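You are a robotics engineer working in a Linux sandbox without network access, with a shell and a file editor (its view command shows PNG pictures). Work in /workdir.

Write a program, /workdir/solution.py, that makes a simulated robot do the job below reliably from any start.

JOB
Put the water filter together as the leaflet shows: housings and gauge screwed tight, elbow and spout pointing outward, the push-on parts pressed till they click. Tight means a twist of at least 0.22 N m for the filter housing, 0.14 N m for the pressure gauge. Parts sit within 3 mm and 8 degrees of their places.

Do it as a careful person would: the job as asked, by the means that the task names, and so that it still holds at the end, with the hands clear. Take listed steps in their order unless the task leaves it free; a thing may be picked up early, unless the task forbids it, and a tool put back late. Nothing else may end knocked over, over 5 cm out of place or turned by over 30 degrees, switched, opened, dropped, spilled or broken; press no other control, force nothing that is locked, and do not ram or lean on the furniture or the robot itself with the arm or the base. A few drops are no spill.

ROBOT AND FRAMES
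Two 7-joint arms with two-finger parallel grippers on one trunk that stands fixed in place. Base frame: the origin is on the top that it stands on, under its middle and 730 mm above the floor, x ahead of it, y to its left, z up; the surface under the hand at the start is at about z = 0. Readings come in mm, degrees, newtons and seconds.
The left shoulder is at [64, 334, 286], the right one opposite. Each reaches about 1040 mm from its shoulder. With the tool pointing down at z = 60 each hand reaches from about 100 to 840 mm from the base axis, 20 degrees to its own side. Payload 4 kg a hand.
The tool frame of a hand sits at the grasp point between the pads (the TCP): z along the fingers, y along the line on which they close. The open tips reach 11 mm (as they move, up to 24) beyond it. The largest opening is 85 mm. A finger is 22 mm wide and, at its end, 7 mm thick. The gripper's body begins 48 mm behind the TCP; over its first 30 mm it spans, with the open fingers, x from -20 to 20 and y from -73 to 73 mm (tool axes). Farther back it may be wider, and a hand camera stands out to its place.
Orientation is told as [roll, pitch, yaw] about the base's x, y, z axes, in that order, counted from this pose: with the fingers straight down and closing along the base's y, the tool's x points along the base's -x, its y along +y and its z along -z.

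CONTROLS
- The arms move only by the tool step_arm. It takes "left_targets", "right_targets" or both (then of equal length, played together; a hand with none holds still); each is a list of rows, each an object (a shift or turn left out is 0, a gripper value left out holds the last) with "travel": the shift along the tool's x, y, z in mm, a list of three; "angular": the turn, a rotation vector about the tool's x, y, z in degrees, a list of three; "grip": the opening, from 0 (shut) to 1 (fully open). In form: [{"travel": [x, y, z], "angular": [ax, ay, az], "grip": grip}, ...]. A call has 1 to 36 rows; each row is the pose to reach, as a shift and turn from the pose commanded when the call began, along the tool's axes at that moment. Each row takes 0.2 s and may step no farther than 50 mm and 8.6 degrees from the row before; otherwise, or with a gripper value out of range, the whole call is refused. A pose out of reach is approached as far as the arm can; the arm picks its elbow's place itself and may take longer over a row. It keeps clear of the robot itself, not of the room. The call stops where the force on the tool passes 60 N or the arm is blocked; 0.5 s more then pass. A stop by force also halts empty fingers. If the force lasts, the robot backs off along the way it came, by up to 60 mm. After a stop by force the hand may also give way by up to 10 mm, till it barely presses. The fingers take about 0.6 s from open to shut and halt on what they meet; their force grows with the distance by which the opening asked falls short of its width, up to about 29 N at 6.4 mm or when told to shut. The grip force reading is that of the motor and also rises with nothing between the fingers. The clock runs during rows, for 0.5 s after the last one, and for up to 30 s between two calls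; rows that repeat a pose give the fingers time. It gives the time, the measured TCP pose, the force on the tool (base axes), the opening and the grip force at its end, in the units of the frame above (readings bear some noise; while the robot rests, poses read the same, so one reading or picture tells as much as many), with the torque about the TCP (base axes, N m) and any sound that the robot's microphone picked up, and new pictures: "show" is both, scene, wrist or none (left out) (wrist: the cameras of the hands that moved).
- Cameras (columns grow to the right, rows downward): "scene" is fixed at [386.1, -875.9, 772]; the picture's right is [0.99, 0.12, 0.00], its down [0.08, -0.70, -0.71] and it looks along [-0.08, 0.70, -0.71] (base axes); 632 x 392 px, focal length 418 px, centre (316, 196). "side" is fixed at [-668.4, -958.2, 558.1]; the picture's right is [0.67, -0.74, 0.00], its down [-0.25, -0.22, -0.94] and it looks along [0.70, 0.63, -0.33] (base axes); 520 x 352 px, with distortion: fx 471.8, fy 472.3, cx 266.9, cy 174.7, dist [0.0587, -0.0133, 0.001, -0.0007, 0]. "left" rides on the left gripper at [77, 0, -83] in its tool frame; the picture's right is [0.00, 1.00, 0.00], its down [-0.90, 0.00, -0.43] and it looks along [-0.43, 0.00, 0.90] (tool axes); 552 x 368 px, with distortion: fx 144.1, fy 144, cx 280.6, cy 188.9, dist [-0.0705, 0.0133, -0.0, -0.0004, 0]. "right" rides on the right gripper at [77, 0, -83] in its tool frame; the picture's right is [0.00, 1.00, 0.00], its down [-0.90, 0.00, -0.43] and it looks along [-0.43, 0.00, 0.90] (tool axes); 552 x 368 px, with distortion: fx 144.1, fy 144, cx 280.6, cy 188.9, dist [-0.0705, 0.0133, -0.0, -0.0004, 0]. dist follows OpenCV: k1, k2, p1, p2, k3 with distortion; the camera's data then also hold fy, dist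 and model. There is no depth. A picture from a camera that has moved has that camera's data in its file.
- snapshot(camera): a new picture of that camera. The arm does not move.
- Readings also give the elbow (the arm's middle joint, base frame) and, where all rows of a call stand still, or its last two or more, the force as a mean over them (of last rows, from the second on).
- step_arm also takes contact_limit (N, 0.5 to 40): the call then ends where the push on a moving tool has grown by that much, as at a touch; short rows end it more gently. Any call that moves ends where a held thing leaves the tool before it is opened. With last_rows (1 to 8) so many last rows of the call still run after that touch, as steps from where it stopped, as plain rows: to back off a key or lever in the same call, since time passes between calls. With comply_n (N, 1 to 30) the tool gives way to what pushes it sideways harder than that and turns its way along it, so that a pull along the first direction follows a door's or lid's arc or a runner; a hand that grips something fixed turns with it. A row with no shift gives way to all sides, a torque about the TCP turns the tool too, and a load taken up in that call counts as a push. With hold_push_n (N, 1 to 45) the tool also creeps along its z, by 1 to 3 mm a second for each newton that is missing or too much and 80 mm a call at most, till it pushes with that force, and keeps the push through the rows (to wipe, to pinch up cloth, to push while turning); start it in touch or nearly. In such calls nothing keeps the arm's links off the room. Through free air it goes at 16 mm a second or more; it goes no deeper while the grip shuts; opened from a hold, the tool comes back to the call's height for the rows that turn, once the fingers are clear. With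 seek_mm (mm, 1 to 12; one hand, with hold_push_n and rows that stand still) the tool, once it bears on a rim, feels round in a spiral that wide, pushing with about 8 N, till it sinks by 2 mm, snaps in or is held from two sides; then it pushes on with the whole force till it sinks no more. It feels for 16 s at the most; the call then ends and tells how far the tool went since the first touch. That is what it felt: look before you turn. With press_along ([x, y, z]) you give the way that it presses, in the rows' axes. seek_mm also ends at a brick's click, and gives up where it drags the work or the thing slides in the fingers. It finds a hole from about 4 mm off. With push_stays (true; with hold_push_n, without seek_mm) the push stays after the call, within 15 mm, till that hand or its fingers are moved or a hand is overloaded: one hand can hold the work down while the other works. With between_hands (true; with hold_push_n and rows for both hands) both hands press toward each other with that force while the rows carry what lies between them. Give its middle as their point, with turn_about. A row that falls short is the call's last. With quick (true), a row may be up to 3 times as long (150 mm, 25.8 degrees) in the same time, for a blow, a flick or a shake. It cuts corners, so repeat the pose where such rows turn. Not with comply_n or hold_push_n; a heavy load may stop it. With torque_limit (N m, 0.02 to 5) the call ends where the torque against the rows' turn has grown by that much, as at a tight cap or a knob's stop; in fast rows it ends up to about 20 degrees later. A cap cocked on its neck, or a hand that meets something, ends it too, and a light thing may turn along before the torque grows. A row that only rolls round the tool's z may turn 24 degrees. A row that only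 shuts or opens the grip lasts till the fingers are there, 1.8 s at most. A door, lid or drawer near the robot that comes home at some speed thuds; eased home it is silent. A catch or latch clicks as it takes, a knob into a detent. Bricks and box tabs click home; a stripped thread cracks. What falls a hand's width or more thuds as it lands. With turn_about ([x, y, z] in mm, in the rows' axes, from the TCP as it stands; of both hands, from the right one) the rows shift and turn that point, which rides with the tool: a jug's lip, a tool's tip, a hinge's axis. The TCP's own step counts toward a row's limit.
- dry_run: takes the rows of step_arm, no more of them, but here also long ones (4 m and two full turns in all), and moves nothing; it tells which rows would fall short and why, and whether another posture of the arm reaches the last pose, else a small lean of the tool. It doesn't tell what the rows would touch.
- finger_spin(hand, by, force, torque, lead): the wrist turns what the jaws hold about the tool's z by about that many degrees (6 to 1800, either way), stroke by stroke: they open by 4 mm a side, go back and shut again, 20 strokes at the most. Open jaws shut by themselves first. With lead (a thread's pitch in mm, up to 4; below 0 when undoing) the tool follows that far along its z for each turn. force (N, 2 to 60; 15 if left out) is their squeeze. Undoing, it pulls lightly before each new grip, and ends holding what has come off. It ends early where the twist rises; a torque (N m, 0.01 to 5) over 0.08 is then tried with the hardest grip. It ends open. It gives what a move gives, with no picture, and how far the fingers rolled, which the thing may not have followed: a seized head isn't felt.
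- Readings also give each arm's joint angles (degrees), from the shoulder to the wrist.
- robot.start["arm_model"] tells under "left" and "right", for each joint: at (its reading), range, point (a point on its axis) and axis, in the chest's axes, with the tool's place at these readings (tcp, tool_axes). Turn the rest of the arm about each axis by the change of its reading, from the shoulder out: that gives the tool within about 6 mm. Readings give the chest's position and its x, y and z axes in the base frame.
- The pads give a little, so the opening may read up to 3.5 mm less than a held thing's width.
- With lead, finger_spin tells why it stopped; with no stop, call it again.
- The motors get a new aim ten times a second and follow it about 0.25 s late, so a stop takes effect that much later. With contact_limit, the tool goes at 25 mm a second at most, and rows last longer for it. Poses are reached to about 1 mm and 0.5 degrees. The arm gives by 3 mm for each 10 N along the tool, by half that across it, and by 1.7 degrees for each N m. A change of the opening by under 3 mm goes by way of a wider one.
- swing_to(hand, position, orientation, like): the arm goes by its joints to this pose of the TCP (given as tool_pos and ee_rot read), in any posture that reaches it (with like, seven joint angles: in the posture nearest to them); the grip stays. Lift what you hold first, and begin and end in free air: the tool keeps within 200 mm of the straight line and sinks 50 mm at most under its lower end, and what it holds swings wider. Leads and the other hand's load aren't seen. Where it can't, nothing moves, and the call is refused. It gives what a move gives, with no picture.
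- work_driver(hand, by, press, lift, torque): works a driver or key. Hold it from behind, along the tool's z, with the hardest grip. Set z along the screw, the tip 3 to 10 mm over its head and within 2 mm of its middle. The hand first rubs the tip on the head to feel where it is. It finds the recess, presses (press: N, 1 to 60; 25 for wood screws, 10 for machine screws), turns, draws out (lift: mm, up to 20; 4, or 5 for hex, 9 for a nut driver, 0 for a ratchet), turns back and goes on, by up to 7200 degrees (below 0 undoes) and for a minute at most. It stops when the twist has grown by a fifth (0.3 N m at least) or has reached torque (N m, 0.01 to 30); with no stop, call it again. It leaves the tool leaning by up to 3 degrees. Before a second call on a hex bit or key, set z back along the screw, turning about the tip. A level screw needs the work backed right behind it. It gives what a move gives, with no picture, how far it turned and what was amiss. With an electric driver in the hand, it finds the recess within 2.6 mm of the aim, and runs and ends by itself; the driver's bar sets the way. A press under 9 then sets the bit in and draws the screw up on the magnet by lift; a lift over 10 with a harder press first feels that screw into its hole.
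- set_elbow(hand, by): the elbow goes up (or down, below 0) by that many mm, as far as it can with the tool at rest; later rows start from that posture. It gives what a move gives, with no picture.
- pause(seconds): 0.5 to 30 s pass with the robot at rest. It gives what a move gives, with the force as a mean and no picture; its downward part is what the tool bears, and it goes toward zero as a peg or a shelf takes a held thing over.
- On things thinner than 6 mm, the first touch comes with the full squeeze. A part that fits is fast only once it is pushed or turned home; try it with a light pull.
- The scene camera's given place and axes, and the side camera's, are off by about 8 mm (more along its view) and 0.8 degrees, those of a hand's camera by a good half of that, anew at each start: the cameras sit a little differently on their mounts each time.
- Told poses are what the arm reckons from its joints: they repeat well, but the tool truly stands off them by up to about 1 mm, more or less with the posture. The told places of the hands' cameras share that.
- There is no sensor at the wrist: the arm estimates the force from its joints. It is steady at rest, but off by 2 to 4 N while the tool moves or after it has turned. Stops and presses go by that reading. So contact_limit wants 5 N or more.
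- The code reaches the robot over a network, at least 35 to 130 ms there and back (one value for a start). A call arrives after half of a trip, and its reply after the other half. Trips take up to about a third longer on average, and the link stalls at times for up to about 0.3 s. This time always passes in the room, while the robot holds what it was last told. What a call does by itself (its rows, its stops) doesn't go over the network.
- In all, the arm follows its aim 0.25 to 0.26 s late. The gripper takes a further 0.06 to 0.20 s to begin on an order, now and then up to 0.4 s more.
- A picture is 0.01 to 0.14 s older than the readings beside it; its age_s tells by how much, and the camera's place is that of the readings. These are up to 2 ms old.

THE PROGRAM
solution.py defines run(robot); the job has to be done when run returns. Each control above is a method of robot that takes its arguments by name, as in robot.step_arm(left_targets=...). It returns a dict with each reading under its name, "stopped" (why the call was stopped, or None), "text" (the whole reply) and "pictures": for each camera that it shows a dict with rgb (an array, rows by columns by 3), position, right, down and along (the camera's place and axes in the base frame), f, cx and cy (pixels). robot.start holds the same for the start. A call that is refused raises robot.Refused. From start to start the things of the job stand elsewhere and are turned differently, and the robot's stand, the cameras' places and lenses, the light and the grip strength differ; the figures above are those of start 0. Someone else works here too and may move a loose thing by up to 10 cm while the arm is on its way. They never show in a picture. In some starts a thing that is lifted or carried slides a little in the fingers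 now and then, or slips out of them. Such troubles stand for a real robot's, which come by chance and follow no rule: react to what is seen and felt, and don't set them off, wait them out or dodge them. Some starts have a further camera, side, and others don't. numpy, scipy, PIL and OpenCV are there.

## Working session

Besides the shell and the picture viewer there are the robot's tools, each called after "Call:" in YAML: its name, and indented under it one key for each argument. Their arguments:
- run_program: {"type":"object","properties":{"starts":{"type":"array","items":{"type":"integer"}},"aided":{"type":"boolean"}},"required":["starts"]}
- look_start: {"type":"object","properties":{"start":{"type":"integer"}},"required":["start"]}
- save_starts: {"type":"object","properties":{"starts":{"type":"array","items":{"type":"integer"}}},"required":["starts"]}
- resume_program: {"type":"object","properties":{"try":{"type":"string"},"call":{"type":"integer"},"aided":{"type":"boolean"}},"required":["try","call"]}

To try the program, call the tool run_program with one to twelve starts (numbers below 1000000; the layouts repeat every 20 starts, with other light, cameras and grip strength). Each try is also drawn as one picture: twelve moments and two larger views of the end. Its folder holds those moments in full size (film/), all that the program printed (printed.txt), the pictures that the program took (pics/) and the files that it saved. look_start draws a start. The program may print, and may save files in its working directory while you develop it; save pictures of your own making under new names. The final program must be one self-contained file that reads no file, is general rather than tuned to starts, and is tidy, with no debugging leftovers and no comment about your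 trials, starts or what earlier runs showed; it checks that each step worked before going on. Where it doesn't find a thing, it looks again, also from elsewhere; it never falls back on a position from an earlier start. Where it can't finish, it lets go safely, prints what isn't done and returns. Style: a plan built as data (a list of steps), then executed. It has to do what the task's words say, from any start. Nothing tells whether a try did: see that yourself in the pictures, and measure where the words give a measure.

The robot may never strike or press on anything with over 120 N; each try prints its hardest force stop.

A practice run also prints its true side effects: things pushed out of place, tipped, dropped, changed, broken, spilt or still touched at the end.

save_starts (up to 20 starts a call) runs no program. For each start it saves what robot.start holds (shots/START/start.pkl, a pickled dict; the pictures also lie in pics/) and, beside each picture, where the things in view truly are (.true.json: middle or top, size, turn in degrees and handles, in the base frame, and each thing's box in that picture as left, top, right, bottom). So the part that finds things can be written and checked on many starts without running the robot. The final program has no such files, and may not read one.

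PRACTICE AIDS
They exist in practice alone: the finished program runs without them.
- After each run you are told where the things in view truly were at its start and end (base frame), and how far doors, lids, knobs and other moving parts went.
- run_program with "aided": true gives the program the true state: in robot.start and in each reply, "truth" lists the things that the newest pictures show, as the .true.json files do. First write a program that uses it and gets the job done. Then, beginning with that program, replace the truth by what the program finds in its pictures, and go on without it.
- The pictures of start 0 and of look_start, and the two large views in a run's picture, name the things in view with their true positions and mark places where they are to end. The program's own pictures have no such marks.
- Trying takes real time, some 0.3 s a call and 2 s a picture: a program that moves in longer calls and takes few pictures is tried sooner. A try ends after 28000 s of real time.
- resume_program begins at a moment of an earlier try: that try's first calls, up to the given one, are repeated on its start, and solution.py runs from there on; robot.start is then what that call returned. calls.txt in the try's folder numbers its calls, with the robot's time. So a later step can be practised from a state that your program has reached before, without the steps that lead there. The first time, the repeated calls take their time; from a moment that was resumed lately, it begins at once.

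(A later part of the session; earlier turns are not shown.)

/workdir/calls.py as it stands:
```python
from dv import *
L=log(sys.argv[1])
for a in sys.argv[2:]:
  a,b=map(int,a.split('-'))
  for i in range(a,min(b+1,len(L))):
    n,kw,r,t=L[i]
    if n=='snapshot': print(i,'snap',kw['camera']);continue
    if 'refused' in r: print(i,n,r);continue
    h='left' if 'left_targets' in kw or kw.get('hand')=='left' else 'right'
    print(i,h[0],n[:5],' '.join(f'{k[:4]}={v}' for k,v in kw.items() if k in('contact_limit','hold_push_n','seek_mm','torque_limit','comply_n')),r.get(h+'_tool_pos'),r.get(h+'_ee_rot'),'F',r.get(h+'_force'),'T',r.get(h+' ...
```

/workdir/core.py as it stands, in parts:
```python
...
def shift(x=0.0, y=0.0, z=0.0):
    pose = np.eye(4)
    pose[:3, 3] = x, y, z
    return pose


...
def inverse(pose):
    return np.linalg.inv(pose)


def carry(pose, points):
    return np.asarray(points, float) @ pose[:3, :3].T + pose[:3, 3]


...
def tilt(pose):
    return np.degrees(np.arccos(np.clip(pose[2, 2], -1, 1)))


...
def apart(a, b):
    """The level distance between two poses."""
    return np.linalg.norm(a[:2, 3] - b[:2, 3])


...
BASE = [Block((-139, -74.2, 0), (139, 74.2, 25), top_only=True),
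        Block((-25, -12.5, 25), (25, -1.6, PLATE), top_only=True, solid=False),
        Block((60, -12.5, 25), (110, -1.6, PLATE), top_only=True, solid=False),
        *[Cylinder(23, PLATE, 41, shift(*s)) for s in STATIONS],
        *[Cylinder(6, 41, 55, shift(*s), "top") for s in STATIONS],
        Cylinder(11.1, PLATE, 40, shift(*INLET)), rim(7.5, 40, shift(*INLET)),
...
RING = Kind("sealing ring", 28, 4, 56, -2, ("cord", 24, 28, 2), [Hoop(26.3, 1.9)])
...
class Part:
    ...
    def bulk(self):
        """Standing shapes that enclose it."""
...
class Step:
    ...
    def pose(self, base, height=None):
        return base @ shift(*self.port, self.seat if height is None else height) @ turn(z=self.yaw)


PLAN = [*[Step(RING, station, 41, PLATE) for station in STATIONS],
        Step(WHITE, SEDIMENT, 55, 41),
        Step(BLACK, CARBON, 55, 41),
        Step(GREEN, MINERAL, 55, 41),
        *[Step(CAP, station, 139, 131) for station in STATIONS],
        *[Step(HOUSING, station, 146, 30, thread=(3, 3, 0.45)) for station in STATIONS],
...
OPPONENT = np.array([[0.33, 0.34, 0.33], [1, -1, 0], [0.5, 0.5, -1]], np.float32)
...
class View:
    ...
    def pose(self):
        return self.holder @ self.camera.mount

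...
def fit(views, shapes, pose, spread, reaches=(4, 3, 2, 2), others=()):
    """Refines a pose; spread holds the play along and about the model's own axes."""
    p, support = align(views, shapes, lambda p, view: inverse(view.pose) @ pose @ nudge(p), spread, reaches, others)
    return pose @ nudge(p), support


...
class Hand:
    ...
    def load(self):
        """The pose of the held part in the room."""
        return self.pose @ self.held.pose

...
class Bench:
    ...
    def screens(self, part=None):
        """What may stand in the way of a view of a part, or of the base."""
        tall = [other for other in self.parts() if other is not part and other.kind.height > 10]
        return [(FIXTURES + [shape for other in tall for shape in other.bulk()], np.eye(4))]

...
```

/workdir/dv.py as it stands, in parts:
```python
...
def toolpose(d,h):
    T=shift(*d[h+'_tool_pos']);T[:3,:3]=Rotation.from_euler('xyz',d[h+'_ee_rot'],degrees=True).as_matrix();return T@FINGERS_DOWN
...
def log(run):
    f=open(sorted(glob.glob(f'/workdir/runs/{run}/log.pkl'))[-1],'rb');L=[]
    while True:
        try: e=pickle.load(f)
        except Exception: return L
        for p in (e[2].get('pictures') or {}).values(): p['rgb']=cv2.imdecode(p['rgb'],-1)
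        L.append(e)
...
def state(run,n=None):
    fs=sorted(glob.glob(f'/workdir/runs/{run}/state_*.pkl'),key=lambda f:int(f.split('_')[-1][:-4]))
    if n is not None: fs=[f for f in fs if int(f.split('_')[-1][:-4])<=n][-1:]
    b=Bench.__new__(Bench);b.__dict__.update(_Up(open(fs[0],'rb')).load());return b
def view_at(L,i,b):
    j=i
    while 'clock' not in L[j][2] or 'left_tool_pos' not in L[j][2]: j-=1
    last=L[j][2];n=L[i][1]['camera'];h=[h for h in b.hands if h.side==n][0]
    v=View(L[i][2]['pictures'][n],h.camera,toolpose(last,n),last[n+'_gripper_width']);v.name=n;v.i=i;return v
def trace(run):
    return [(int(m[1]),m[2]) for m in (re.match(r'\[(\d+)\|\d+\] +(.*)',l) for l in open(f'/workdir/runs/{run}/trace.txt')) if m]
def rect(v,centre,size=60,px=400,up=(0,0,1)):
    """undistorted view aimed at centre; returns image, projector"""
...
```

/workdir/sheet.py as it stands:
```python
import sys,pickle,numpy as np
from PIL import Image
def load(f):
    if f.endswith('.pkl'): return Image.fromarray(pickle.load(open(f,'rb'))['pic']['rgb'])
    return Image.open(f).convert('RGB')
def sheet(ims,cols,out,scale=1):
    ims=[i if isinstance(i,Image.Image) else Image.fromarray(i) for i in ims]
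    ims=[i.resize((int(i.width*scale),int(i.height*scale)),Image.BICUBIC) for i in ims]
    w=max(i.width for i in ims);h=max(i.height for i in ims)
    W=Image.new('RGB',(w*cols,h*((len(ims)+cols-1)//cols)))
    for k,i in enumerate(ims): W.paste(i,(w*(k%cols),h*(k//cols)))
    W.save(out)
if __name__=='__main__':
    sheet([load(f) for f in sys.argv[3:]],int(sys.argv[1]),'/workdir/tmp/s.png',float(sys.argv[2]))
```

View /workdir/tmp/s.png

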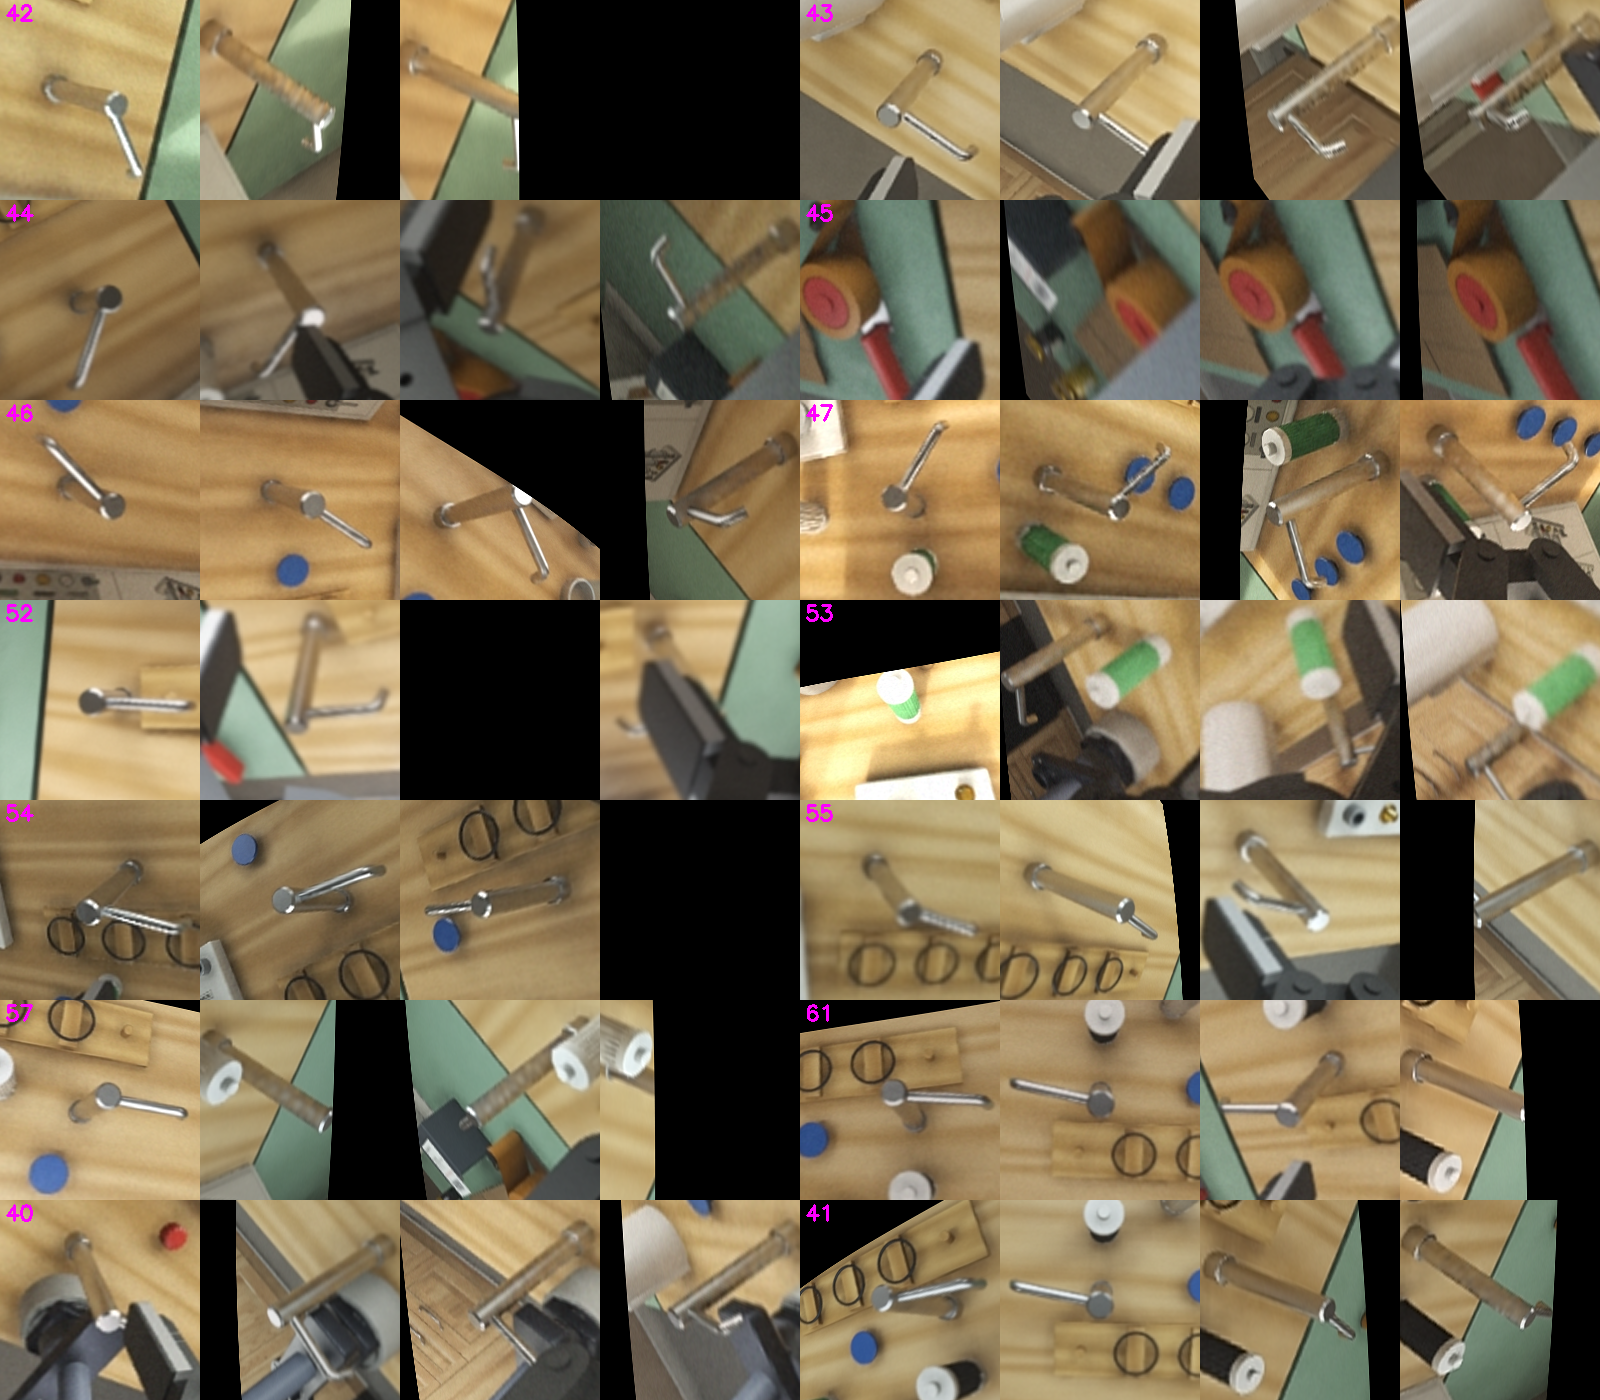

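```bash
cd /workdir; python3 calls.py 022_start43 164-172 | cut -c1-170; python3 - <<'E'
from dv import *
L=log('022_start43')
print(L[168][1]);print(L[168][2]['text'][:600])
E
grep -E "^\[(1[5-9][0-9]|2[0-9][0-9]|3[0-9][0-9])\|" runs/022_start43/trace.txt | cut -c1-170 | head -70
```

```text
164 l step_  [365.2, -8.5, 125.6] [-0.1, -0.1, 130.2] F [-0.5, 0.8, -1.0] T 0.02 w 51.8  
165 l step_ cont=10 [364.6, -7.6, 93.4] [0.0, 0.3, 129.9] F [-0.9, 0.0, 0.4] T 0.06 w 51.8  
166 snap left
167 l step_  [364.7, -7.7, 93.4] [-0.1, 0.3, 129.9] F [-0.4, 0.9, 1.5] T 0.01 w 35.3  
168 l step_  [365.0, -7.5, 272.5] [-0.1, 0.4, 129.9] F [-1.0, 0.3, 0.2] T -0.13 w 0.0  row 4 (left hand): the held thing left the tool; the commanded pose i
169 snap left
170 snap right
171 snap scene
172 l swing  [249.7, -290.1, 239.2] [-0.1, -0.1, 133.8] F [0.3, 0.6, 1.0] T 0.11 w 0.0  
{'left_targets': [{'travel': [0.23299928785995405, -0.07766568009837727, -44.499111642439026], 'angular': [5.154635866966812e-18, -6.609946085292412e-20, -2.124151538333463e-16]}, {'travel': [0.4659985757199081, -0.15533136019675453, -88.99822328487805], 'angular': [1.0309271733933623e-17, -1.3219892170584825e-19, -4.248303076666926e-16]}, {'travel': [0.6989978635798622, -0.2329970402951318, -133.49733492731707], 'angular': [1.5463907600900436e-17, -1.9829838255877237e-19, -6.372454615000389e-16]}, {'travel': [0.9319971514398162, -0.31066272039350906, -177.9964465697561], 'angular': [2.0618543467867247e-17, -2.643978434116965e-19, -8.496606153333852e-16]}]}
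clock: 378.7
left_tool_pos: [365.0, -7.5, 272.5]
left_ee_rot: [-0.1, 0.4, 129.9]
left_force: [-1.0, 0.3, 0.2]
left_ft_torque: [0.01, -0.31, -0.13]
left_gripper_width: 0.0
left_gripper_force: 23.0
left_joint angles: [46.1, 21.5, -2.5, 86.2, 1.1, 71.9, 1.4]
left_elbow: [171.1, 223.0, 678.0]
right_tool_pos: [203.1, -534.8, 480.5]
right_ee_rot: [0.1, -0.2, 125.1]
right_force: [0.1, -1.7, -0.8]
right_ft_torque: [0.29, -0.09, -0.18]
right_gripper_width: 64.1
right_gripper_force: 0.1
right_joint angles: [-54.3, -7.0, 0.7, 81.1, 0.2, 106.1, 0.1]
right_elbow: [26.0, -291.1, 703.1]
left joints allow a t
[151|355]  load [ 0.  0.  0. -0. -0. -0.] sup 0.57 0.57 [ 0.1  0.  -0.4  0.   0.2  0. ]
[151|355]  base True [-1.2  0.3  0.   0.1] sup 0.71
[154|359]  press 7  [ 254.1 -168.9   41.1] -> [ 254.1 -168.9   41.1]  
[154|359]  on [ 254.1 -168.9   41.1] []
[155|361]  press 3  [ 254.1 -168.9   41.1] -> [ 254.1 -169.    41.1]  
[158|364]  seated [0.  0.1 0.  0.  0.  0. ] sup 0.53 []
[158|364] STEP 4 black cartridge real 556
[158|364] CHOOSE 4 black cartridge [366.3  -8.7   0.    0. ] left lean 0 tw 0 yaw -50 via None
[161|370]  follow True [-0.1  0.6  0.   0. ] sup 0.64 like 1.00
[163|372]  follow True [-1.2  0.1  0.   0. ] sup 0.62 like 1.00
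[166|375]  follow True [-0.2 -0.2  0.   0. ] sup 0.63 like 0.84
[168|379] TROUBLE the black cartridge is not in the fingers
[186|415] SEARCH 6 missing [] [('filter housing', [74, -438, 0, 0]), ('black cartridge', [372, -4, 0, 0])]
[186|415] CHOOSE 4 black cartridge [372.2  -4.1   0.    0. ] left lean 0 tw 0 yaw -50 via None
[191|429]  follow True [-0.3  1.6  0.   0. ] sup 0.65 like 1.00
[193|431]  follow True [-0.7 -0.1  0.   0. ] sup 0.64 like 1.00
[196|434]  follow True [-0.3 -0.5  0.   0. ] sup 0.64 like 0.79
[200|439]  load [-6.4 -0.5  1.6  0.   4.6  0. ] sup 0.53 0.67 [-0.2  0.5 -1.4  0.  -4.6  0. ]
[200|439]  base True [ 1.4  0.2 -0.  -0.2] sup 0.68
[202|440]  load [-0. -0.  0.  0.  0.  0.] sup 0.59 0.60 [ 0.5  0.1 -1.3  0.  -0.5  0. ]
[202|440]  base True [-1.  -0.2  0.   0.1] sup 0.68
[205|444]  press 7  [ 339.7 -178.8   56.8] -> [ 339.7 -179.    56.7]  
[316|544] TROUBLE the black cartridge finds no way on
[323|557]  load [-0.2 -0.1 -0.   0.   0.   0. ] sup 0.64 0.72 [-0.3  0.1 -0.1  0.  -1.2  0. ]
[328|564] CHOOSE 4 black cartridge [  50. -150.    0.  -90.] left lean 0 tw 0 yaw -90 via None
[330|568]  follow True [ 2.2 -4.5  0.   0. ] sup 0.66 like 0.98
[332|570]  follow True [-1.1  0.5  0.   0. ] sup 0.64 like 0.95
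[335|573]  follow True [-0.7 -0.3  0.   0. ] sup 0.64 like 0.40
[339|578]  load [ 0.5 -0.1 -0.  -0.   0.   0. ] sup 0.57 0.66 [-0.6  0.3  0.6  0.  -4.   0. ]
[339|578]  base True [ 0.8  0.5 -0.  -0.1] sup 0.67
[341|579]  load [-0.  -0.3 -0.  -0.   0.   0. ] sup 0.61 0.65 [-1.2  0.2  0.5  0.  -4.   0. ]
[341|579]  base True [-0.7 -0.4  0.   0.1] sup 0.69
[344|584]  press 7  [ 338.4 -179.1   41.3] -> [ 338.5 -179.    41.2]  
[344|584]  on [ 338.5 -179.    41.2] []
[345|585]  press 3  [ 338.5 -179.    41.2] -> [ 338.6 -179.1   41.3]  
[348|588]  seated [-0.4  0.5  0.   0.   0.   0. ] sup 0.62 []
[348|588] STEP 5 green cartridge real 823
[348|588] CHOOSE 5 green cartridge [237.7 -57.5   0.    0. ] right lean 0 tw 0 yaw -300 via None
[356|606]  follow True [-0.8 -0.   0.   0. ] sup 0.82 like 1.00
[358|608]  follow True [ 0.1 -0.3  0.   0. ] sup 0.78 like 0.88
[361|611]  follow True [ 0.1 -0.1  0.   0. ] sup 0.73 like 0.80
[365|617]  load [ 0.1 -0.3  0.  -0.   0.  -0. ] sup 0.69 0.69 [ 0.3  0.3 -0.3  0.  -0.2  0. ]
[365|617]  base True [ 1.3  1.9 -0.  -0.9] sup 0.74
[367|618]  load [-0.1  0.1  0.   0.  -0.  -0. ] sup 0.77 0.77 [-0.1 -0.1  0.   0.   0.   0. ]
[367|618]  base True [-0.6 -1.7  0.   0.7] sup 0.74
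[370|623]  press 7  [ 424.2 -189.4   41. ] -> [ 424.2 -189.4   41. ]  
[370|623]  on [ 424.2 -189.4   41. ] []
[371|625]  press 3  [ 424.2 -189.4   41. ] -> [ 424.2 -189.5   41. ]  
[374|627]  seated [-0.2 -0.3  0.   0.   0.   0. ] sup 0.74 []
[374|627] STEP 6 centering cap real 886
[374|627] CHOOSE 6 centering cap [328.6 104.    0.    0. ] left lean 0 tw 0 yaw -40 via None
[381|643]  follow True [0.2 0.4 0.  0. ] sup 0.95 like 1.00
[383|645]  follow True [-0.2 -0.6  0.   0. ] sup 0.93 like 1.00
[386|647]  follow True [-0.2 -0.1  0.   0. ] sup 0.89 like 1.00
[390|653]  load [ 0.4 -0.5  0.   0.   0.  -0. ] sup 0.82 0.92 [-0.4  0.5  1.1  0.  -2.3  0. ]
[390|653]  base True [-1.1 -0.4  0.   0.1] sup 0.69
[392|654]  load [ 0.  -0.2  0.   0.   0.  -0. ] sup 0.88 0.94 [-0.4  0.2  0.6  0.  -1.9  0. ]
[392|654]  base True [ 0.2  0.3 -0.   0.1] sup 0.67
[395|658]  press 7  [ 254.1 -169.5  131. ] -> [ 254.2 -169.5  130.9]  
[395|658]  on [ 254.2 -169.5  130.9] []
[396|660]  press 3  [ 254.2 -169.5  130.9] -> [ 254.2 -169.   131. ]  
[399|662]  seated [-0.7 -0.3  0.   0.   0.   0. ] sup 0.92 []
[399|662] STEP 7 centering cap real 947
[399|662] CHOOSE 7 centering cap [362.5 -78.3   0.    0. ] right lean 0 tw 0 yaw -320 via None
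```

```bash
cd /workdir; for r in runs/022*; do echo -n "${r:9}: "; awk '/STEP/{s=$3} /peck/{printf "s%s:%s(%s) %s%s%s; ",s,$3,$5,$7,$8,$9}' $r/trace.txt; echo; done
```

```text
start42: 
start43: s1:1(35.6) [-0.4-0.5][]; 
start44: 
start45: s1:2(36.6) [-1.0.7][]; 
start46: s0:1(32.8) [0.0.][]; s1:1(31.9) [-0.40.8][]; s7:4(138.8) [-0.60.8][]; 
start47: s0:1(36.8) [1.1-0.6]; s1:1(35.0) [0.2-0.3]; 
start52: s1:1(38.9) [-0.20.3][]; s7:9(139.0) [-0.8-1.3][]; s8:8(139.0) [-1.50.3][]; 
start53: 
start54: s0:2(39.3) [-0.50.4][]; 
start55: s1:5(34.0) [-0.8-1.]; 
start57: s2:6(40.2) [-0.11.4][]; s4:1(54.9) [-0.7-0.2][]; 
start61: 
```

```bash
cd /workdir; cat > slides.py <<'E'
from dv import *
import os
for run in sorted(sum([glob.glob(f'runs/{a}*') for a in sys.argv[1:]],[])):
    run=os.path.basename(run);k=''
    for n,l in trace(run):
        if l.startswith('STEP'): k=' '.join(l.split()[2:-2])
        if l.startswith('load'):
            a,b=map(float,l.split('sup')[1].split()[:2])
            if b-a>.085 or a<.35: print(run[9:],n,k,l)
E
python3 slides.py 022 010; grep -E "^\[(5[0-9]|6[0-9]|17[0-9]|18[0-9]|19[0-9]|2[0-3][0-9])\|" runs/022_start55/trace.txt | cut -c1-150; grep -B8 -A1 "seated.*sup 0.[012]" runs/022_start52/trace.txt | cut -c1-150
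```

```text
40 45 sealing ring load [ 1.   0.2  2.  -0.  -0.1  0. ] sup 0.63 0.83 [ 1.  -0.2 -2.   0.   0.1  0. ]
40 199 centering cap load [-3.2  0.  -2.5  0.  -1.6 -0. ] sup 0.61 0.77 [-3.6 -0.   2.5  0.   1.6  0. ]
40 222 centering cap load [-2.8  0.1 -2.4  0.  -1.7  0. ] sup 0.59 0.85 [-3.1 -0.2  2.4  0.   1.7  0. ]
40 244 centering cap load [-0.7 -0.1 -0.6 -0.  -3.3  0. ] sup 0.54 0.84 [-1.5  0.1  0.6  0.   3.3  0. ]
40 269 filter housing load [-1.2 -0.1 -0.  -0.   0.1  0. ] sup 0.52 0.61 [-5.6  0.3  3.   0.   1.7  0. ]
40 271 filter housing load [ 0.1 -0.1 -0.  -0.   0.  -0. ] sup 0.50 0.60 [-6.4  0.1  4.6  0.   0.3  0. ]
40 451 valve load [ 0.5  0.4 -0.  -0.   0.  -0. ] sup 0.65 0.75 [-1.8 -0.4  2.3  0.  -0.6  0. ]
40 647 month marker load [-1.  -0.1 -0.6  0.  -2.4 -0. ] sup 0.72 0.94 [-1.5  0.1  0.6  0.   2.4  0. ]
40 675 valve knob load [-2.6  0.2 -3.9  0.   0.8 -0. ] sup 0.46 0.66 [-2.4 -0.2  3.9  0.  -0.8  0. ]
41 38 sealing ring load [ 0.5 -0.3  1.4  0.   0.2 -0. ] sup 0.79 0.92 [ 0.5  0.3 -1.4  0.  -0.2  0. ]
41 59 sealing ring load [ 1.  -0.5  2.4  0.  -0.5 -0. ] sup 0.73 0.96 [ 0.9  0.5 -2.4  0.   0.5  0. ]
42 45 sealing ring load [-0.4 -0.   0.  -0.   0.  -0. ] sup 0.79 0.88 [-0.1  0.1 -0.5  0.  -1.   0. ]
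42 184 centering cap load [ 0.4  0.1  0.3  0.   2.4 -0. ] sup 0.64 0.98 [ 0.9 -0.1 -0.3  0.  -2.4  0. ]
42 204 centering cap load [ 0.5  0.   0.3 -0.   2.2  0. ] sup 0.85 0.97 [ 1.  -0.  -0.3  0.  -2.2  0. ]
42 226 centering cap load [ 1.5 -0.1  0.3 -0.   4.3 -0. ] sup 0.68 0.84 [ 2.8  0.1 -0.3  0.  -4.3  0. ]
43 200 black cartridge load [-6.4 -0.5  1.6  0.   4.6  0. ] sup 0.53 0.67 [-0.2  0.5 -1.4  0.  -4.6  0. ]
43 339 black cartridge load [ 0.5 -0.1 -0.  -0.   0.   0. ] sup 0.57 0.66 [-0.6  0.3  0.6  0.  -4.   0. ]
43 390 centering cap load [ 0.4 -0.5  0.   0.   0.  -0. ] sup 0.82 0.92 [-0.4  0.5  1.1  0.  -2.3  0. ]
43 416 centering cap load [ 0.8 -0.1  0.9  0.   2.2 -0. ] sup 0.87 0.99 [ 1.3  0.1 -0.9  0.  -2.2  0. ]
43 447 centering cap load [-0.6 -0.6 -0.6 -0.   2.4 -0. ] sup 0.81 0.93 [-0.1  0.6  0.7  0.  -2.4  0. ]
44 137 black cartridge load [ 0.1  0.8 -0.   0.   0.   0. ] sup 0.54 0.66 [ 0.8 -0.9 -4.7  0.  -3.9  0. ]
44 139 black cartridge load [ 0.5  0.3  0.  -0.  -0.  -0. ] sup 0.62 0.71 [ 0.4 -0.2 -1.6  0.  -4.3  0. ]
44 158 green cartridge load [-0.5  0.   0.  -0.   0.   0. ] sup 0.59 0.70 [-0.3 -0.2 -1.5  0.  -4.2  0. ]
44 160 green cartridge load [ 0.2  0.2  0.   0.  -0.  -0. ] sup 0.63 0.72 [ 0.  -0.1 -1.3  0.  -4.1  0. ]
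44 179 centering cap load [0.3 0.2 0.  0.  0.  0. ] sup 0.86 0.97 [ 0.2 -0.2  0.2  0.  -1.5  0. ]
44 181 centering cap load [ 0.2  0.3  0.6  0.   1.1 -0. ] sup 0.76 0.90 [ 0.4 -0.3 -0.6  0.  -1.1  0. ]
44 200 centering cap load [-0.1  0.1  0.2  0.   1.5  0. ] sup 0.79 0.92 [ 0.3 -0.1 -0.2  0.  -1.5  0. ]
45 229 centering cap load [ 0.4  0.1  0.  -0.   0.  -0. ] sup 0.82 0.93 [ 1.1 -0.3 -0.7  0.  -0.7  0. ]
45 231 centering cap load [ 0.7  0.1  0.9 -0.   0.9 -0. ] sup 0.78 0.92 [ 0.9 -0.1 -0.9  0.  -0.9  0. ]
45 250 centering cap load [-0.4  0.1 -0.4  0.   2.4 -0. ] sup 0.79 0.91 [ 0.1 -0.1  0.5  0.  -2.4  0. ]
45 277 centering cap load [ 0.8 -0.3  0.9  0.   2.   0. ] sup 0.83 0.96 [ 1.2  0.3 -0.9  0.  -2.   0. ]
46 236 centering cap load [-0.3 -0.3 -0.  -0.  -0.  -0. ] sup 0.86 0.95 [ 0.4  0.1  0.2  0.  -2.6  0. ]
46 238 centering cap load [-0.2  0.1 -0.5 -0.   3.  -0. ] sup 0.83 0.96 [ 0.5 -0.1  0.5  0.  -3.   0. ]
46 274 centering cap load [ 0.2 -0.1 -0.4 -0.   4.5 -0. ] sup 0.70 0.84 [ 1.5  0.1  0.4  0.  -4.5  0. ]
47 40 sealing ring load [-0.5 -0.3 -0.  -0.  -0.   0. ] sup 0.66 0.77 [-0.3  0.4 -0.4  0.   2.3  0. ]
47 42 sealing ring load [ 0.1 -0.1 -0.  -0.  -0.   0. ] sup 0.68 0.77 [-0.1  0.2  0.3  0.   1.8  0. ]
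52 51 sealing ring load [-0.4 -0.7 -0.   0.   0.  -0. ] sup 0.55 0.67 [-1.1  0.9  0.8  0.  -4.   0. ]
52 53 sealing ring load [-0.1 -0.4  1.5  0.   2.7 -0. ] sup 0.57 0.70 [ 0.3  0.4 -1.4  0.  -2.7  0. ]
52 330 centering cap load [-0.  -0.7 -0.2  0.   2.4  0. ] sup 0.65 0.90 [ 0.6  0.7  0.2  0.  -2.4  0. ]
54 182 centering cap load [ 0.4  0.3  0.4  0.   2.6 -0. ] sup 0.66 0.96 [ 1.  -0.3 -0.3  0.  -2.6  0. ]
54 202 centering cap load [ 0.4  0.3  0.6  0.   2.6 -0. ] sup 0.66 0.95 [ 0.9 -0.3 -0.6  0.  -2.6  0. ]
54 224 centering cap load [ 0.3  0.2  0.6  0.   3.2 -0. ] sup 0.75 0.97 [ 1.1 -0.2 -0.5  0.  -3.2  0. ]
55 182 sealing ring load [-0.4 -0.  -0.2  0.   8.5 -0. ] sup 0.41 0.62 [ 0.6  0.   0.4  0.  -8.5  0. ]
55 327 centering cap load [ 0.1  0.2 -0.  -0.   2.1  0. ] sup 0.77 0.95 [ 0.5 -0.2  0.   0.  -2.1  0. ]
55 348 centering cap load [-0.2  0.1 -0.3 -0.   2.6 -0. ] sup 0.78 0.93 [ 0.4 -0.1  0.4  0.  -2.6  0. ]
57 40 sealing ring load [-0.4 -0.2  0.  -0.   0.  -0. ] sup 0.57 0.67 [-0.2  0.5 -1.   0.  -2.6  0. ]
57 197 centering cap load [ 0.  -0.5 -0.   0.   2.6 -0. ] sup 0.83 0.96 [ 0.6  0.5  0.   0.  -2.6  0. ]
57 220 centering cap load [-0.3 -0.5  0.   0.   0.   0. ] sup 0.87 0.98 [ 1.1  0.6 -0.2  0.  -3.2  0. ]
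57 222 centering cap load [ 0.3 -0.2 -0.1  0.   3.4 -0. ] sup 0.86 0.99 [ 1.1  0.2  0.1  0.  -3.4  0. ]
57 244 centering cap load [ 1.  -0.3 -0.2 -0.   4.5 -0. ] sup 0.61 0.81 [ 2.4  0.3  0.3  0.  -4.5  0. ]
61 58 sealing ring load [-0.5 -0.5  0.7 -0.   1.   0. ] sup 0.74 0.86 [-0.4  0.5 -0.8  0.  -1.   0. ]
61 194 centering cap load [ 1.   0.   0.1 -0.   2.7 -0. ] sup 0.68 0.95 [ 1.6 -0.  -0.1  0.  -2.7  0. ]
61 217 centering cap load [0.1 0.1 0.2 0.  2.8 0. ] sup 0.75 0.88 [ 0.8 -0.1 -0.2  0.  -2.8  0. ]
61 242 centering cap load [ 1.8 -0.1 -0.2  0.   4.8 -0. ] sup 0.60 0.89 [ 3.3  0.1  0.4  0.  -4.8  0. ]
[50|161]  follow True [-0.4 -0.1  0.   0. ] sup 0.95 like 0.94
[52|163]  follow True [ 0.1 -0.5  0.   0. ] sup 0.95 like 0.95
[55|166]  follow True [-0.2  0.1  0.   0. ] sup 0.93 like 0.98
[59|172]  load [-0.6  0.2  0.  -0.  -0.   0. ] sup 0.87 0.88 [-0.4 -0.2 -0.3  0.   0.4  0. ]
[59|172]  base True [-0.7  0.4  0.  -0. ] sup 0.73
[61|174]  load [-0.  -0.1  0.  -0.  -0.  -0. ] sup 0.88 0.88 [ 0.2  0.1 -0.5  0.   0.5  0. ]
[61|174]  base True [-0.6 -0.6  0.  -0.1] sup 0.66
[64|179]  press 7  [242.3 574.1  32.6] -> [242.3 574.1  32.3]  
[175|288] TROUBLE the sealing ring finds no way on
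[182|300]  load [-0.4 -0.  -0.2  0.   8.5 -0. ] sup 0.41 0.62 [ 0.6  0.   0.4  0.  -8.5  0. ]
[187|307] CHOOSE 1 sealing ring [520. 590.   0.  30.] left lean 0 tw 0 yaw 30 via None
[189|311]  follow True [0.3 0.4 0.  0. ] sup 0.95 like 1.00
[191|313]  LOST [('sealing ring', array([520.3, 590.4,   0. ,  30. ]))] sup 0.09 like 0.05
[191|313] SEARCH 1 missing [] [('sealing ring', [530, 579, 0, 0])]
[191|313]  follow False [0. 0. 0. 0.] sup 0.95 like 1.00
[191|313] CHOOSE 1 sealing ring [530.3 578.5   0.    0. ] left lean 0 tw 0 yaw -330 via None
[194|317]  LOST [('sealing ring', array([530.3, 578.5,   0. ,   0. ]))] sup 0.95 like 0.00
[194|317] SEARCH 1 missing [] [('sealing ring', [576, 532, 0, 0])]
[194|317] CHOOSE 1 sealing ring [575.6 532.3   0.    0. ] left lean 0 tw 0 yaw -340 via None
[196|321]  follow True [-0.1  0.3  0.   0. ] sup 0.96 like 1.00
[198|323]  follow True [-0.2 -0.7  0.   0. ] sup 0.92 like 1.00
[201|325]  follow True [-0.8 -0.2  0.   0. ] sup 0.88 like 0.99
[205|332]  load [-0.   0.1  0.   0.  -0.  -0. ] sup 0.89 0.90 [ 0.3 -0.1 -0.6  0.   0.6  0. ]
[205|332]  base True [ 0.6 -0.5 -0.  -0.1] sup 0.71
[207|333]  load [-0. -0.  0.  0. -0.  0.] sup 0.90 0.91 [ 0.3  0.  -0.6  0.   0.5  0. ]
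[207|333]  base True [-0.9 -0.1  0.  -0. ] sup 0.65
[210|338]  press 7  [242.  573.7  34.3] -> [242.2 573.6  34. ]  
[225|352]  peck 5 caught 34.0 found [-0.8 -1. ] []
[227|356]  press 7  [241.4 572.5  26.1] -> [241.4 572.5  26. ]  
[227|356]  on [241.4 572.5  26. ] []
[228|358]  press 3  [241.4 572.5  26. ] -> [241.9 572.6  26. ]  
[231|360]  seated [ 1.6 -0.5  0.   0.   0.   0. ] sup 0.93 []
[231|360] STEP 2 sealing ring real 532
[231|360] CHOOSE 2 sealing ring [211.2 946.5  17.    0. ] left lean 0 tw 0 yaw -340 via None
[234|367]  follow True [ 0.1 -0.3  0.   0. ] sup 0.94 like 0.98
[236|369]  follow True [-0.7  0.2  0.   0. ] sup 0.95 like 1.00
[239|371]  follow True [-0.1 -0.4  0.   0. ] sup 0.95 like 0.99
```

```bash
cd /workdir; cat > t.py <<'E'
from dv import *
L=log('022_start55');b=state('022_start55',64)
p0=np.array(L[62][2]['left_tool_pos']);print(p0,L[62][2]['left_ee_rot'],L[64][2]['left_tool_pos'],L[64][2]['left_force'])
for i in range(67,120,3): print(np.round(np.array(L[i-1][2]['left_tool_pos'])-p0,1),np.round(np.array(L[i][2]['left_tool_pos'])-p0,1),L[i][2]['left_force'])
ims=[]
v=view_at(L,176,b);ims.append(rect(v,carry(v.holder,(0,0,12)),90,400)[0])
L=log('022_start43');b=state('022_start43',200)
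for i in (200,339):
    v=view_at(L,i,b);ims.append(rect(v,carry(v.holder,(0,0,30)),110,400)[0])
v=view_at(L,416,b);ims.append(rect(v,carry(v.holder,(0,0,12)),70,400)[0])
v=view_at(L,418,b);ims.append(rect(v,carry(v.holder,(0,0,12)),70,400)[0])
L=log('022_start52');b=state('022_start52',200)
print([(n,l) for n,l in trace('022_start52') if l.startswith('seated')][-4:])
for n,l in [(n,l) for n,l in trace('022_start52') if l.startswith('seated')][-3:]:
    v=view_at(L,n,b);ims.append(rect(v,carry(v.holder,(0,0,45)),120,400)[0])
sheet(ims,4,'tmp/s.png')
E
python3 t.py
```

```text
[243.2 575.   63. ] [0.1, 0.0, -123.1] [242.8, 574.7, 50.3] [-2.2, -1.9, 7.2]
[ 0.2 -0.2 -9.6] [ -0.5  -0.2 -12.6] [0.3, -3.0, 10.6]
[ -0.6   0.  -11.7] [ -1.   -0.1 -12.3] [0.4, -3.3, 6.0]
[ 0.9  1.2 -9.5] [  0.8   0.7 -10.8] [-2.2, -1.0, 11.6]
[  0.1  -0.2 -10.4] [ -0.5   0.  -11.9] [2.5, -3.0, 2.9]
[-0.2 -0.3 -9.8] [ -0.6  -0.2 -12.6] [0.8, -1.3, 7.5]
[ -0.2  -0.6 -10.5] [ -0.3   0.1 -12.5] [-2.3, -5.0, 9.1]
[  0.3   0.3 -10.8] [ -0.2   0.  -12.5] [-2.9, -2.1, 9.2]
[ 0.5  1.  -9.7] [ -0.6   0.1 -12.7] [1.9, -4.2, 10.0]
[ -0.8   0.  -10.9] [ -1.   -0.1 -12.8] [4.2, -1.6, 5.2]
[ -0.4  -0.1 -10.5] [  0.   -0.4 -12.8] [-2.1, -1.2, 8.5]
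[  0.4   0.1 -11.2] [  0.1  -0.3 -12.4] [-9.0, 0.8, 10.3]
[  0.   -0.3 -11.9] [  0.    0.1 -12.4] [-4.9, -4.1, 4.4]
[ 1.3  1.4 -9.6] [  0.8   0.5 -11.5] [-3.8, 5.2, 10.3]
[  0.1  -0.4 -10.7] [ -0.2  -0.1 -12.4] [4.1, 2.1, 2.4]
[  0.1   0.  -10.3] [ -0.2  -0.4 -13. ] [-0.9, 3.5, 5.6]
[ -0.3  -0.4 -10.1] [ -0.6   0.2 -12.9] [2.4, -2.0, 8.8]
[ -0.8   0.3 -11.5] [ -0.4  -0.5 -12.9] [3.0, 3.3, 3.7]
[ -0.2  -0.3 -10.5] [ -0.2   0.1 -12.8] [-0.8, -2.3, 8.2]
[(245, 'seated [ 0.1 -0.1  0.   0.   0.   0. ] sup 0.62 []'), (266, 'seated [0.1 0.1 0.  0.  0.  0. ] sup 0.82 []'), (316, 'seated [ 2.1 -2.4  0.   0.   0.   0. ] sup 0.78 []'), (365, 'seated [ 0.3 -2.   0.   0.   0.   0. ] sup 0.90 []')]
```

View /workdir/tmp/s.png

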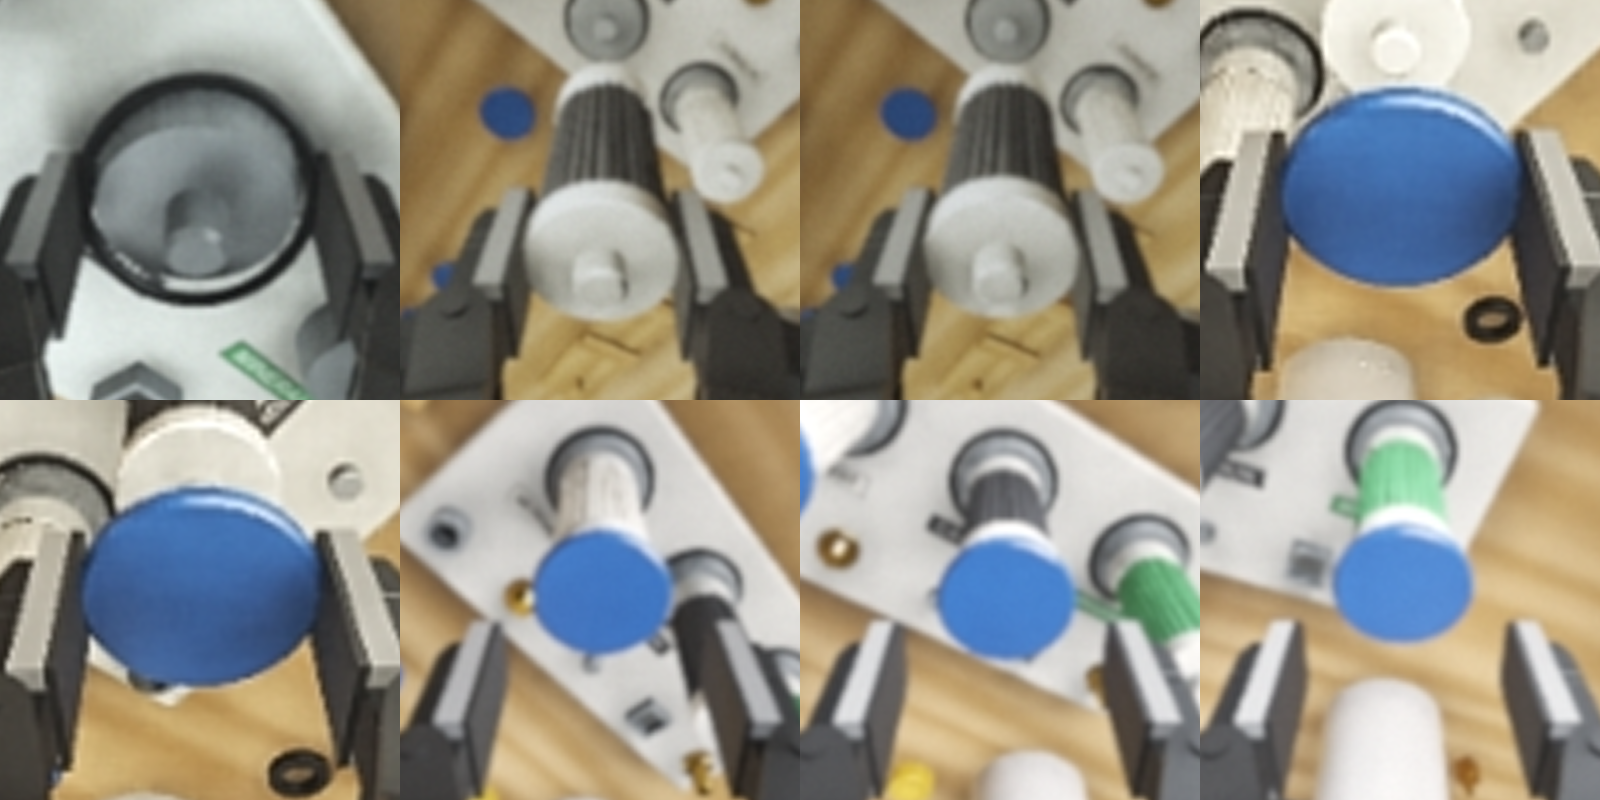

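```bash
cd /workdir; cat > ins.py <<'E'
from dv import *
import os
# cache insertion events: last line-up view, tool pose at aim, tool pose when on, view after release
EV=[]
for run in sorted(sum([glob.glob(f'runs/{a}*') for a in sys.argv[1:]],[])):
    run=os.path.basename(run)
    if not glob.glob(f'runs/{run}/state_*'): continue
    L=log(run);tr=trace(run);e=None
    for n,l in tr:
        if l.startswith('STEP'):
            if e and 'on' in e and 'after' in e:
                b=state(run,n);e['base']=b.base;e['screens']=b.screens()[0][0];e['screens']=[s for s in e['screens'] if apart(s.place,PLAN[e['step']].pose(b.base))>3]
                for k in('grasp','high','view','after'): e[k]=view_at(L,e[k],b);e[k].image=None
                h=e['view'].name;e['aim']=toolpose(L[e['view'].i+1][2],h);e['on']=toolpose(L[e['on']][2],h);EV.append(e)
            e=dict(run=run,step=int(l.split()[1]),pecks=0)
        if l.startswith('follow True'): e['grasp']=n;e.pop('high',0);e['pecks']=0
        if l.startswith('base'): e['view']=n;e.setdefault('high',n)
        if l.startswith('peck'): e['pecks']+=int(l.split()[1])
        if l.startswith('on'): e['on']=n;e['load']=np.array(l.split('[')[1].split(']')[0].split(),float)
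        if l.startswith('seated'): e['after']=n
pickle.dump(EV,open('tmp/ins.pkl','wb'));print(len(EV))
E
python3 ins.py 022; cat > t.py <<'E'
from dv import *
EV=pickle.load(open('tmp/ins.pkl','rb'))
np.set_printoptions(precision=1,sign=' ')
for e in EV:
    st=PLAN[e['step']]
    if st.kind is not RING: continue
    v=e['view'];v.image=v.rgb.astype(np.float32)@OPPONENT.T
    held=inverse(e['on'])@shift(*e['load']);P=v.holder@held
    oth=[(e['screens']+Part(st.kind,P).bulk(),np.eye(4))]
    out=[]
    for bs,ls in(((3,3,0,0,0,1),(1,1,0,0,0,0)),((3,3,2,0,0,1),(2,2,2,0,0,0)),((3,3,2,1,1,1),(2,2,2,0,0,0))):
        B,s1=fit([v],BASE,e['base'],bs,others=oth);Q,s2=fit([v],st.kind.shapes,P,ls,(3,2,2))
        Q0=Q;Q=e['aim']@inverse(v.holder)@Q
        d=e['aim'][:3,:3].T@(st.pose(B,st.mouth)[:3,3]-Q[:3,3]);out.append(f'{d[:2]} z {st.pose(B)[2,3]-26:.1f} {Q0[2,3]-P[2,3]:.1f} t{tilt(B):.1f} {s1:.2f}')
    print(e['run'][-2:],e['step'],e['pecks'],(inverse(e['aim'])@e['on'])[:2,3] ,'|',' | '.join(out));v.image=None
E
python3 t.py
```

```text
92
42 0 0 [ 0.1  0.5] | [ 0.1  0.5] z -0.0 0.0 t0.0 0.68 | [-0.2 -0.1] z 0.5 0.9 t0.0 0.70 | [-0.3 -0. ] z -0.1 0.9 t0.4 0.71
42 1 0 [ 2.5  0.1] | [ 1.   0.6] z -0.0 -0.0 t0.0 0.69 | [ 0.7  0.4] z 0.6 0.3 t0.0 0.74 | [ 0.7  0.3] z 0.4 0.3 t0.1 0.73
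42 2 0 [ 4.4 -0.3] | [ 1.2 -0.2] z 0.0 0.0 t0.0 0.69 | [ 1.4 -0.5] z 0.8 0.1 t0.0 0.75 | [ 1.4 -0.5] z 1.4 0.1 t0.4 0.76
43 0 0 [-0.  -0.2] | [ 0.1 -0.4] z 0.0 -0.0 t0.0 0.70 | [-0.  -0.9] z 0.6 0.5 t0.0 0.75 | [ 0.  -0.9] z 0.9 0.5 t0.2 0.76
43 1 1 [-0.6  0. ] | [-0.4 -0.7] z -0.0 -0.0 t0.0 0.70 | [-0.1 -0.9] z 0.4 -0.2 t0.0 0.70 | [ 0.1 -0.9] z 0.8 -0.2 t0.3 0.73
43 2 0 [ 0.3  0. ] | [ 0.4  0.4] z -0.0 0.0 t0.0 0.79 | [ 0.8  0.3] z 1.0 0.3 t0.0 0.85 | [ 0.9  0.3] z 2.0 0.3 t0.7 0.88
44 0 0 [-0.1  0.3] | [ 0.1  0.2] z -0.0 -0.0 t0.0 0.65 | [ 0.2  0.2] z -0.0 -0.3 t0.0 0.65 | [ 0.4  0.1] z 0.5 -0.3 t0.5 0.66
44 1 0 [ 0.3  0.5] | [ 0.3  0.5] z -0.0 0.0 t0.0 0.65 | [ 0.2  0.5] z -0.3 0.2 t0.0 0.66 | [ 0.   0.3] z -0.4 0.2 t0.2 0.67
44 2 0 [-4.2  0.2] | [-1.5  0.2] z 0.0 0.0 t0.0 0.64 | [-1.6  0.2] z 0.2 0.3 t0.0 0.64 | [-2. -0.] z -0.3 0.3 t0.3 0.66
45 0 0 [ 0.   0.4] | [ 0.2  0.7] z -0.0 0.0 t0.0 0.75 | [ 0.6  1.5] z 0.9 -0.2 t0.0 0.81 | [ 0.5  1.6] z 1.1 -0.2 t0.2 0.82
45 1 2 [ 2.3  0.4] | [ 0.5  0.1] z -0.0 0.0 t0.0 0.58 | [-0.1 -0.2] z 0.5 0.8 t0.0 0.60 | [-0.2 -0.3] z 0.3 0.8 t0.1 0.60
45 2 0 [ 3.7  1.2] | [ 1.7  0.8] z -0.0 -0.0 t0.0 0.64 | [ 2.2  1.2] z 0.4 -0.2 t0.0 0.66 | [ 2.2  1.3] z 0.9 -0.2 t0.3 0.68
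46 0 1 [-0.1 -0.2] | [ 0.2 -0.5] z 0.0 0.0 t0.0 0.64 | [ 0.6 -0.9] z 0.7 -0.6 t0.0 0.70 | [ 0.5 -0.9] z 0.5 -0.6 t0.1 0.70
46 1 1 [-1.  -0.2] | [-0.2 -0.5] z -0.0 -0.0 t0.0 0.68 | [-0.3 -0.8] z 0.4 0.2 t0.0 0.68 | [-0.2 -0.7] z 0.3 0.2 t0.1 0.68
46 2 0 [ 2.  -0.1] | [ 0.9 -0.2] z -0.0 -0.0 t0.0 0.74 | [ 0.7 -0.2] z 0.7 1.0 t0.0 0.77 | [ 1.  -0.2] z 2.1 1.0 t0.7 0.76
47 0 1 [-1.5  0.6] | [-0.6  0.5] z -0.0 0.0 t0.0 0.79 | [ 0.4  0.8] z 0.7 -1.5 t0.0 0.82 | [ 0.3  0.9] z 1.0 -1.5 t0.2 0.83
47 1 1 [-0.4  0.2] | [ 0.3  1. ] z -0.0 0.0 t0.0 0.67 | [ 0.5  2.2] z 1.4 -0.2 t0.0 0.69 | [ 0.6  2.2] z 1.2 -0.2 t0.3 0.70
52 0 0 [-1.2  0. ] | [-0.9 -0.2] z -0.0 -0.0 t0.0 0.56 | [-0.9  0.2] z -0.4 0.0 t0.0 0.58 | [-0.8  0.2] z -0.1 0.0 t0.1 0.58
52 1 1 [ 0.1  0.3] | [-0.  -0.2] z -0.0 0.0 t0.0 0.57 | [ 0.4  1.2] z 1.5 -0.4 t0.0 0.61 | [ 0.4  1.4] z 1.2 -0.4 t0.3 0.62
52 2 0 [ 1.4  0.3] | [ 1.   0.6] z 0.0 0.0 t0.0 0.59 | [ 2.7  0.4] z 1.1 -1.1 t0.0 0.65 | [ 2.9  0.1] z 2.8 -1.1 t0.9 0.69
54 0 2 [-0.3 -0.3] | [-0.2 -0.5] z -0.0 0.0 t0.0 0.81 | [-0.5 -0.5] z -0.1 0.4 t0.0 0.81 | [-0.6 -0.3] z 0.5 0.4 t0.3 0.82
54 1 0 [ 3.4  0. ] | [ 1.  -0.3] z -0.0 0.0 t0.0 0.72 | [ 1.  -0.3] z 0.0 0.1 t0.0 0.72 | [ 1.  -0.4] z 0.1 0.1 t0.2 0.73
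54 2 0 [ 4.8 -0.4] | [ 1.6 -0.5] z 0.0 -0.0 t0.0 0.52 | [ 1.4 -1.1] z 1.2 0.6 t0.0 0.70 | [ 1.5 -1.2] z 0.8 0.6 t0.3 0.70
55 0 0 [-0.6  0.5] | [-0.4  1.2] z -0.0 0.0 t0.0 0.75 | [-0.3  1.4] z 0.3 0.1 t0.0 0.76 | [-0.4  1.6] z 0.8 0.1 t0.3 0.78
55 1 5 [-1.6 -0.1] | [-0.4 -0.5] z -0.0 -0.0 t0.0 0.65 | [-0.4  0. ] z 0.5 0.2 t0.0 0.65 | [-0.5  0.4] z 0.6 0.2 t0.2 0.64
55 2 0 [-0.3  0.4] | [-0.   0.5] z 0.0 -0.0 t0.0 0.60 | [-0.1  0.6] z 0.1 0.1 t0.0 0.60 | [ 0.2  0.5] z 0.2 0.1 t0.3 0.62
57 0 0 [ 1.4  0.4] | [ 0.   0.4] z -0.0 0.0 t0.0 0.64 | [ 0.3  0.3] z 0.3 -0.2 t0.0 0.65 | [ 0.7  0.6] z 0.6 -0.2 t0.2 0.65
57 1 0 [ 2.3 -0.2] | [ 1.5 -0.1] z -0.0 0.0 t0.0 0.68 | [ 0.9 -0.4] z 0.2 0.8 t0.0 0.69 | [ 0.9 -0.4] z 0.2 0.8 t0.1 0.69
57 2 6 [-1.2 -0.6] | [-0.4 -0.5] z -0.0 -0.0 t0.0 0.73 | [ 0.8 -0.7] z 0.6 -1.3 t0.0 0.75 | [ 1.1 -1. ] z 2.0 -1.3 t0.7 0.74
61 0 0 [-0.1 -0.2] | [ 0.3 -0.5] z -0.0 -0.0 t0.0 0.72 | [ 0.3 -0.7] z 0.2 -0.1 t0.0 0.72 | [ 0.3 -0.7] z 0.1 -0.1 t0.0 0.72
61 1 0 [-3.8  0.6] | [-0.6  0.3] z -0.0 -0.0 t0.0 0.76 | [-1.1  0.3] z 0.8 0.4 t0.0 0.82 | [-1.3  0.4] z 0.6 0.4 t0.2 0.82
61 2 0 [ 3.6  0.2] | [ 1.3  0.6] z 0.0 0.0 t0.0 0.62 | [ 1.3 -0.5] z 1.5 0.7 t0.0 0.73 | [ 1.3 -0.6] z 1.4 0.7 t0.4 0.74
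```

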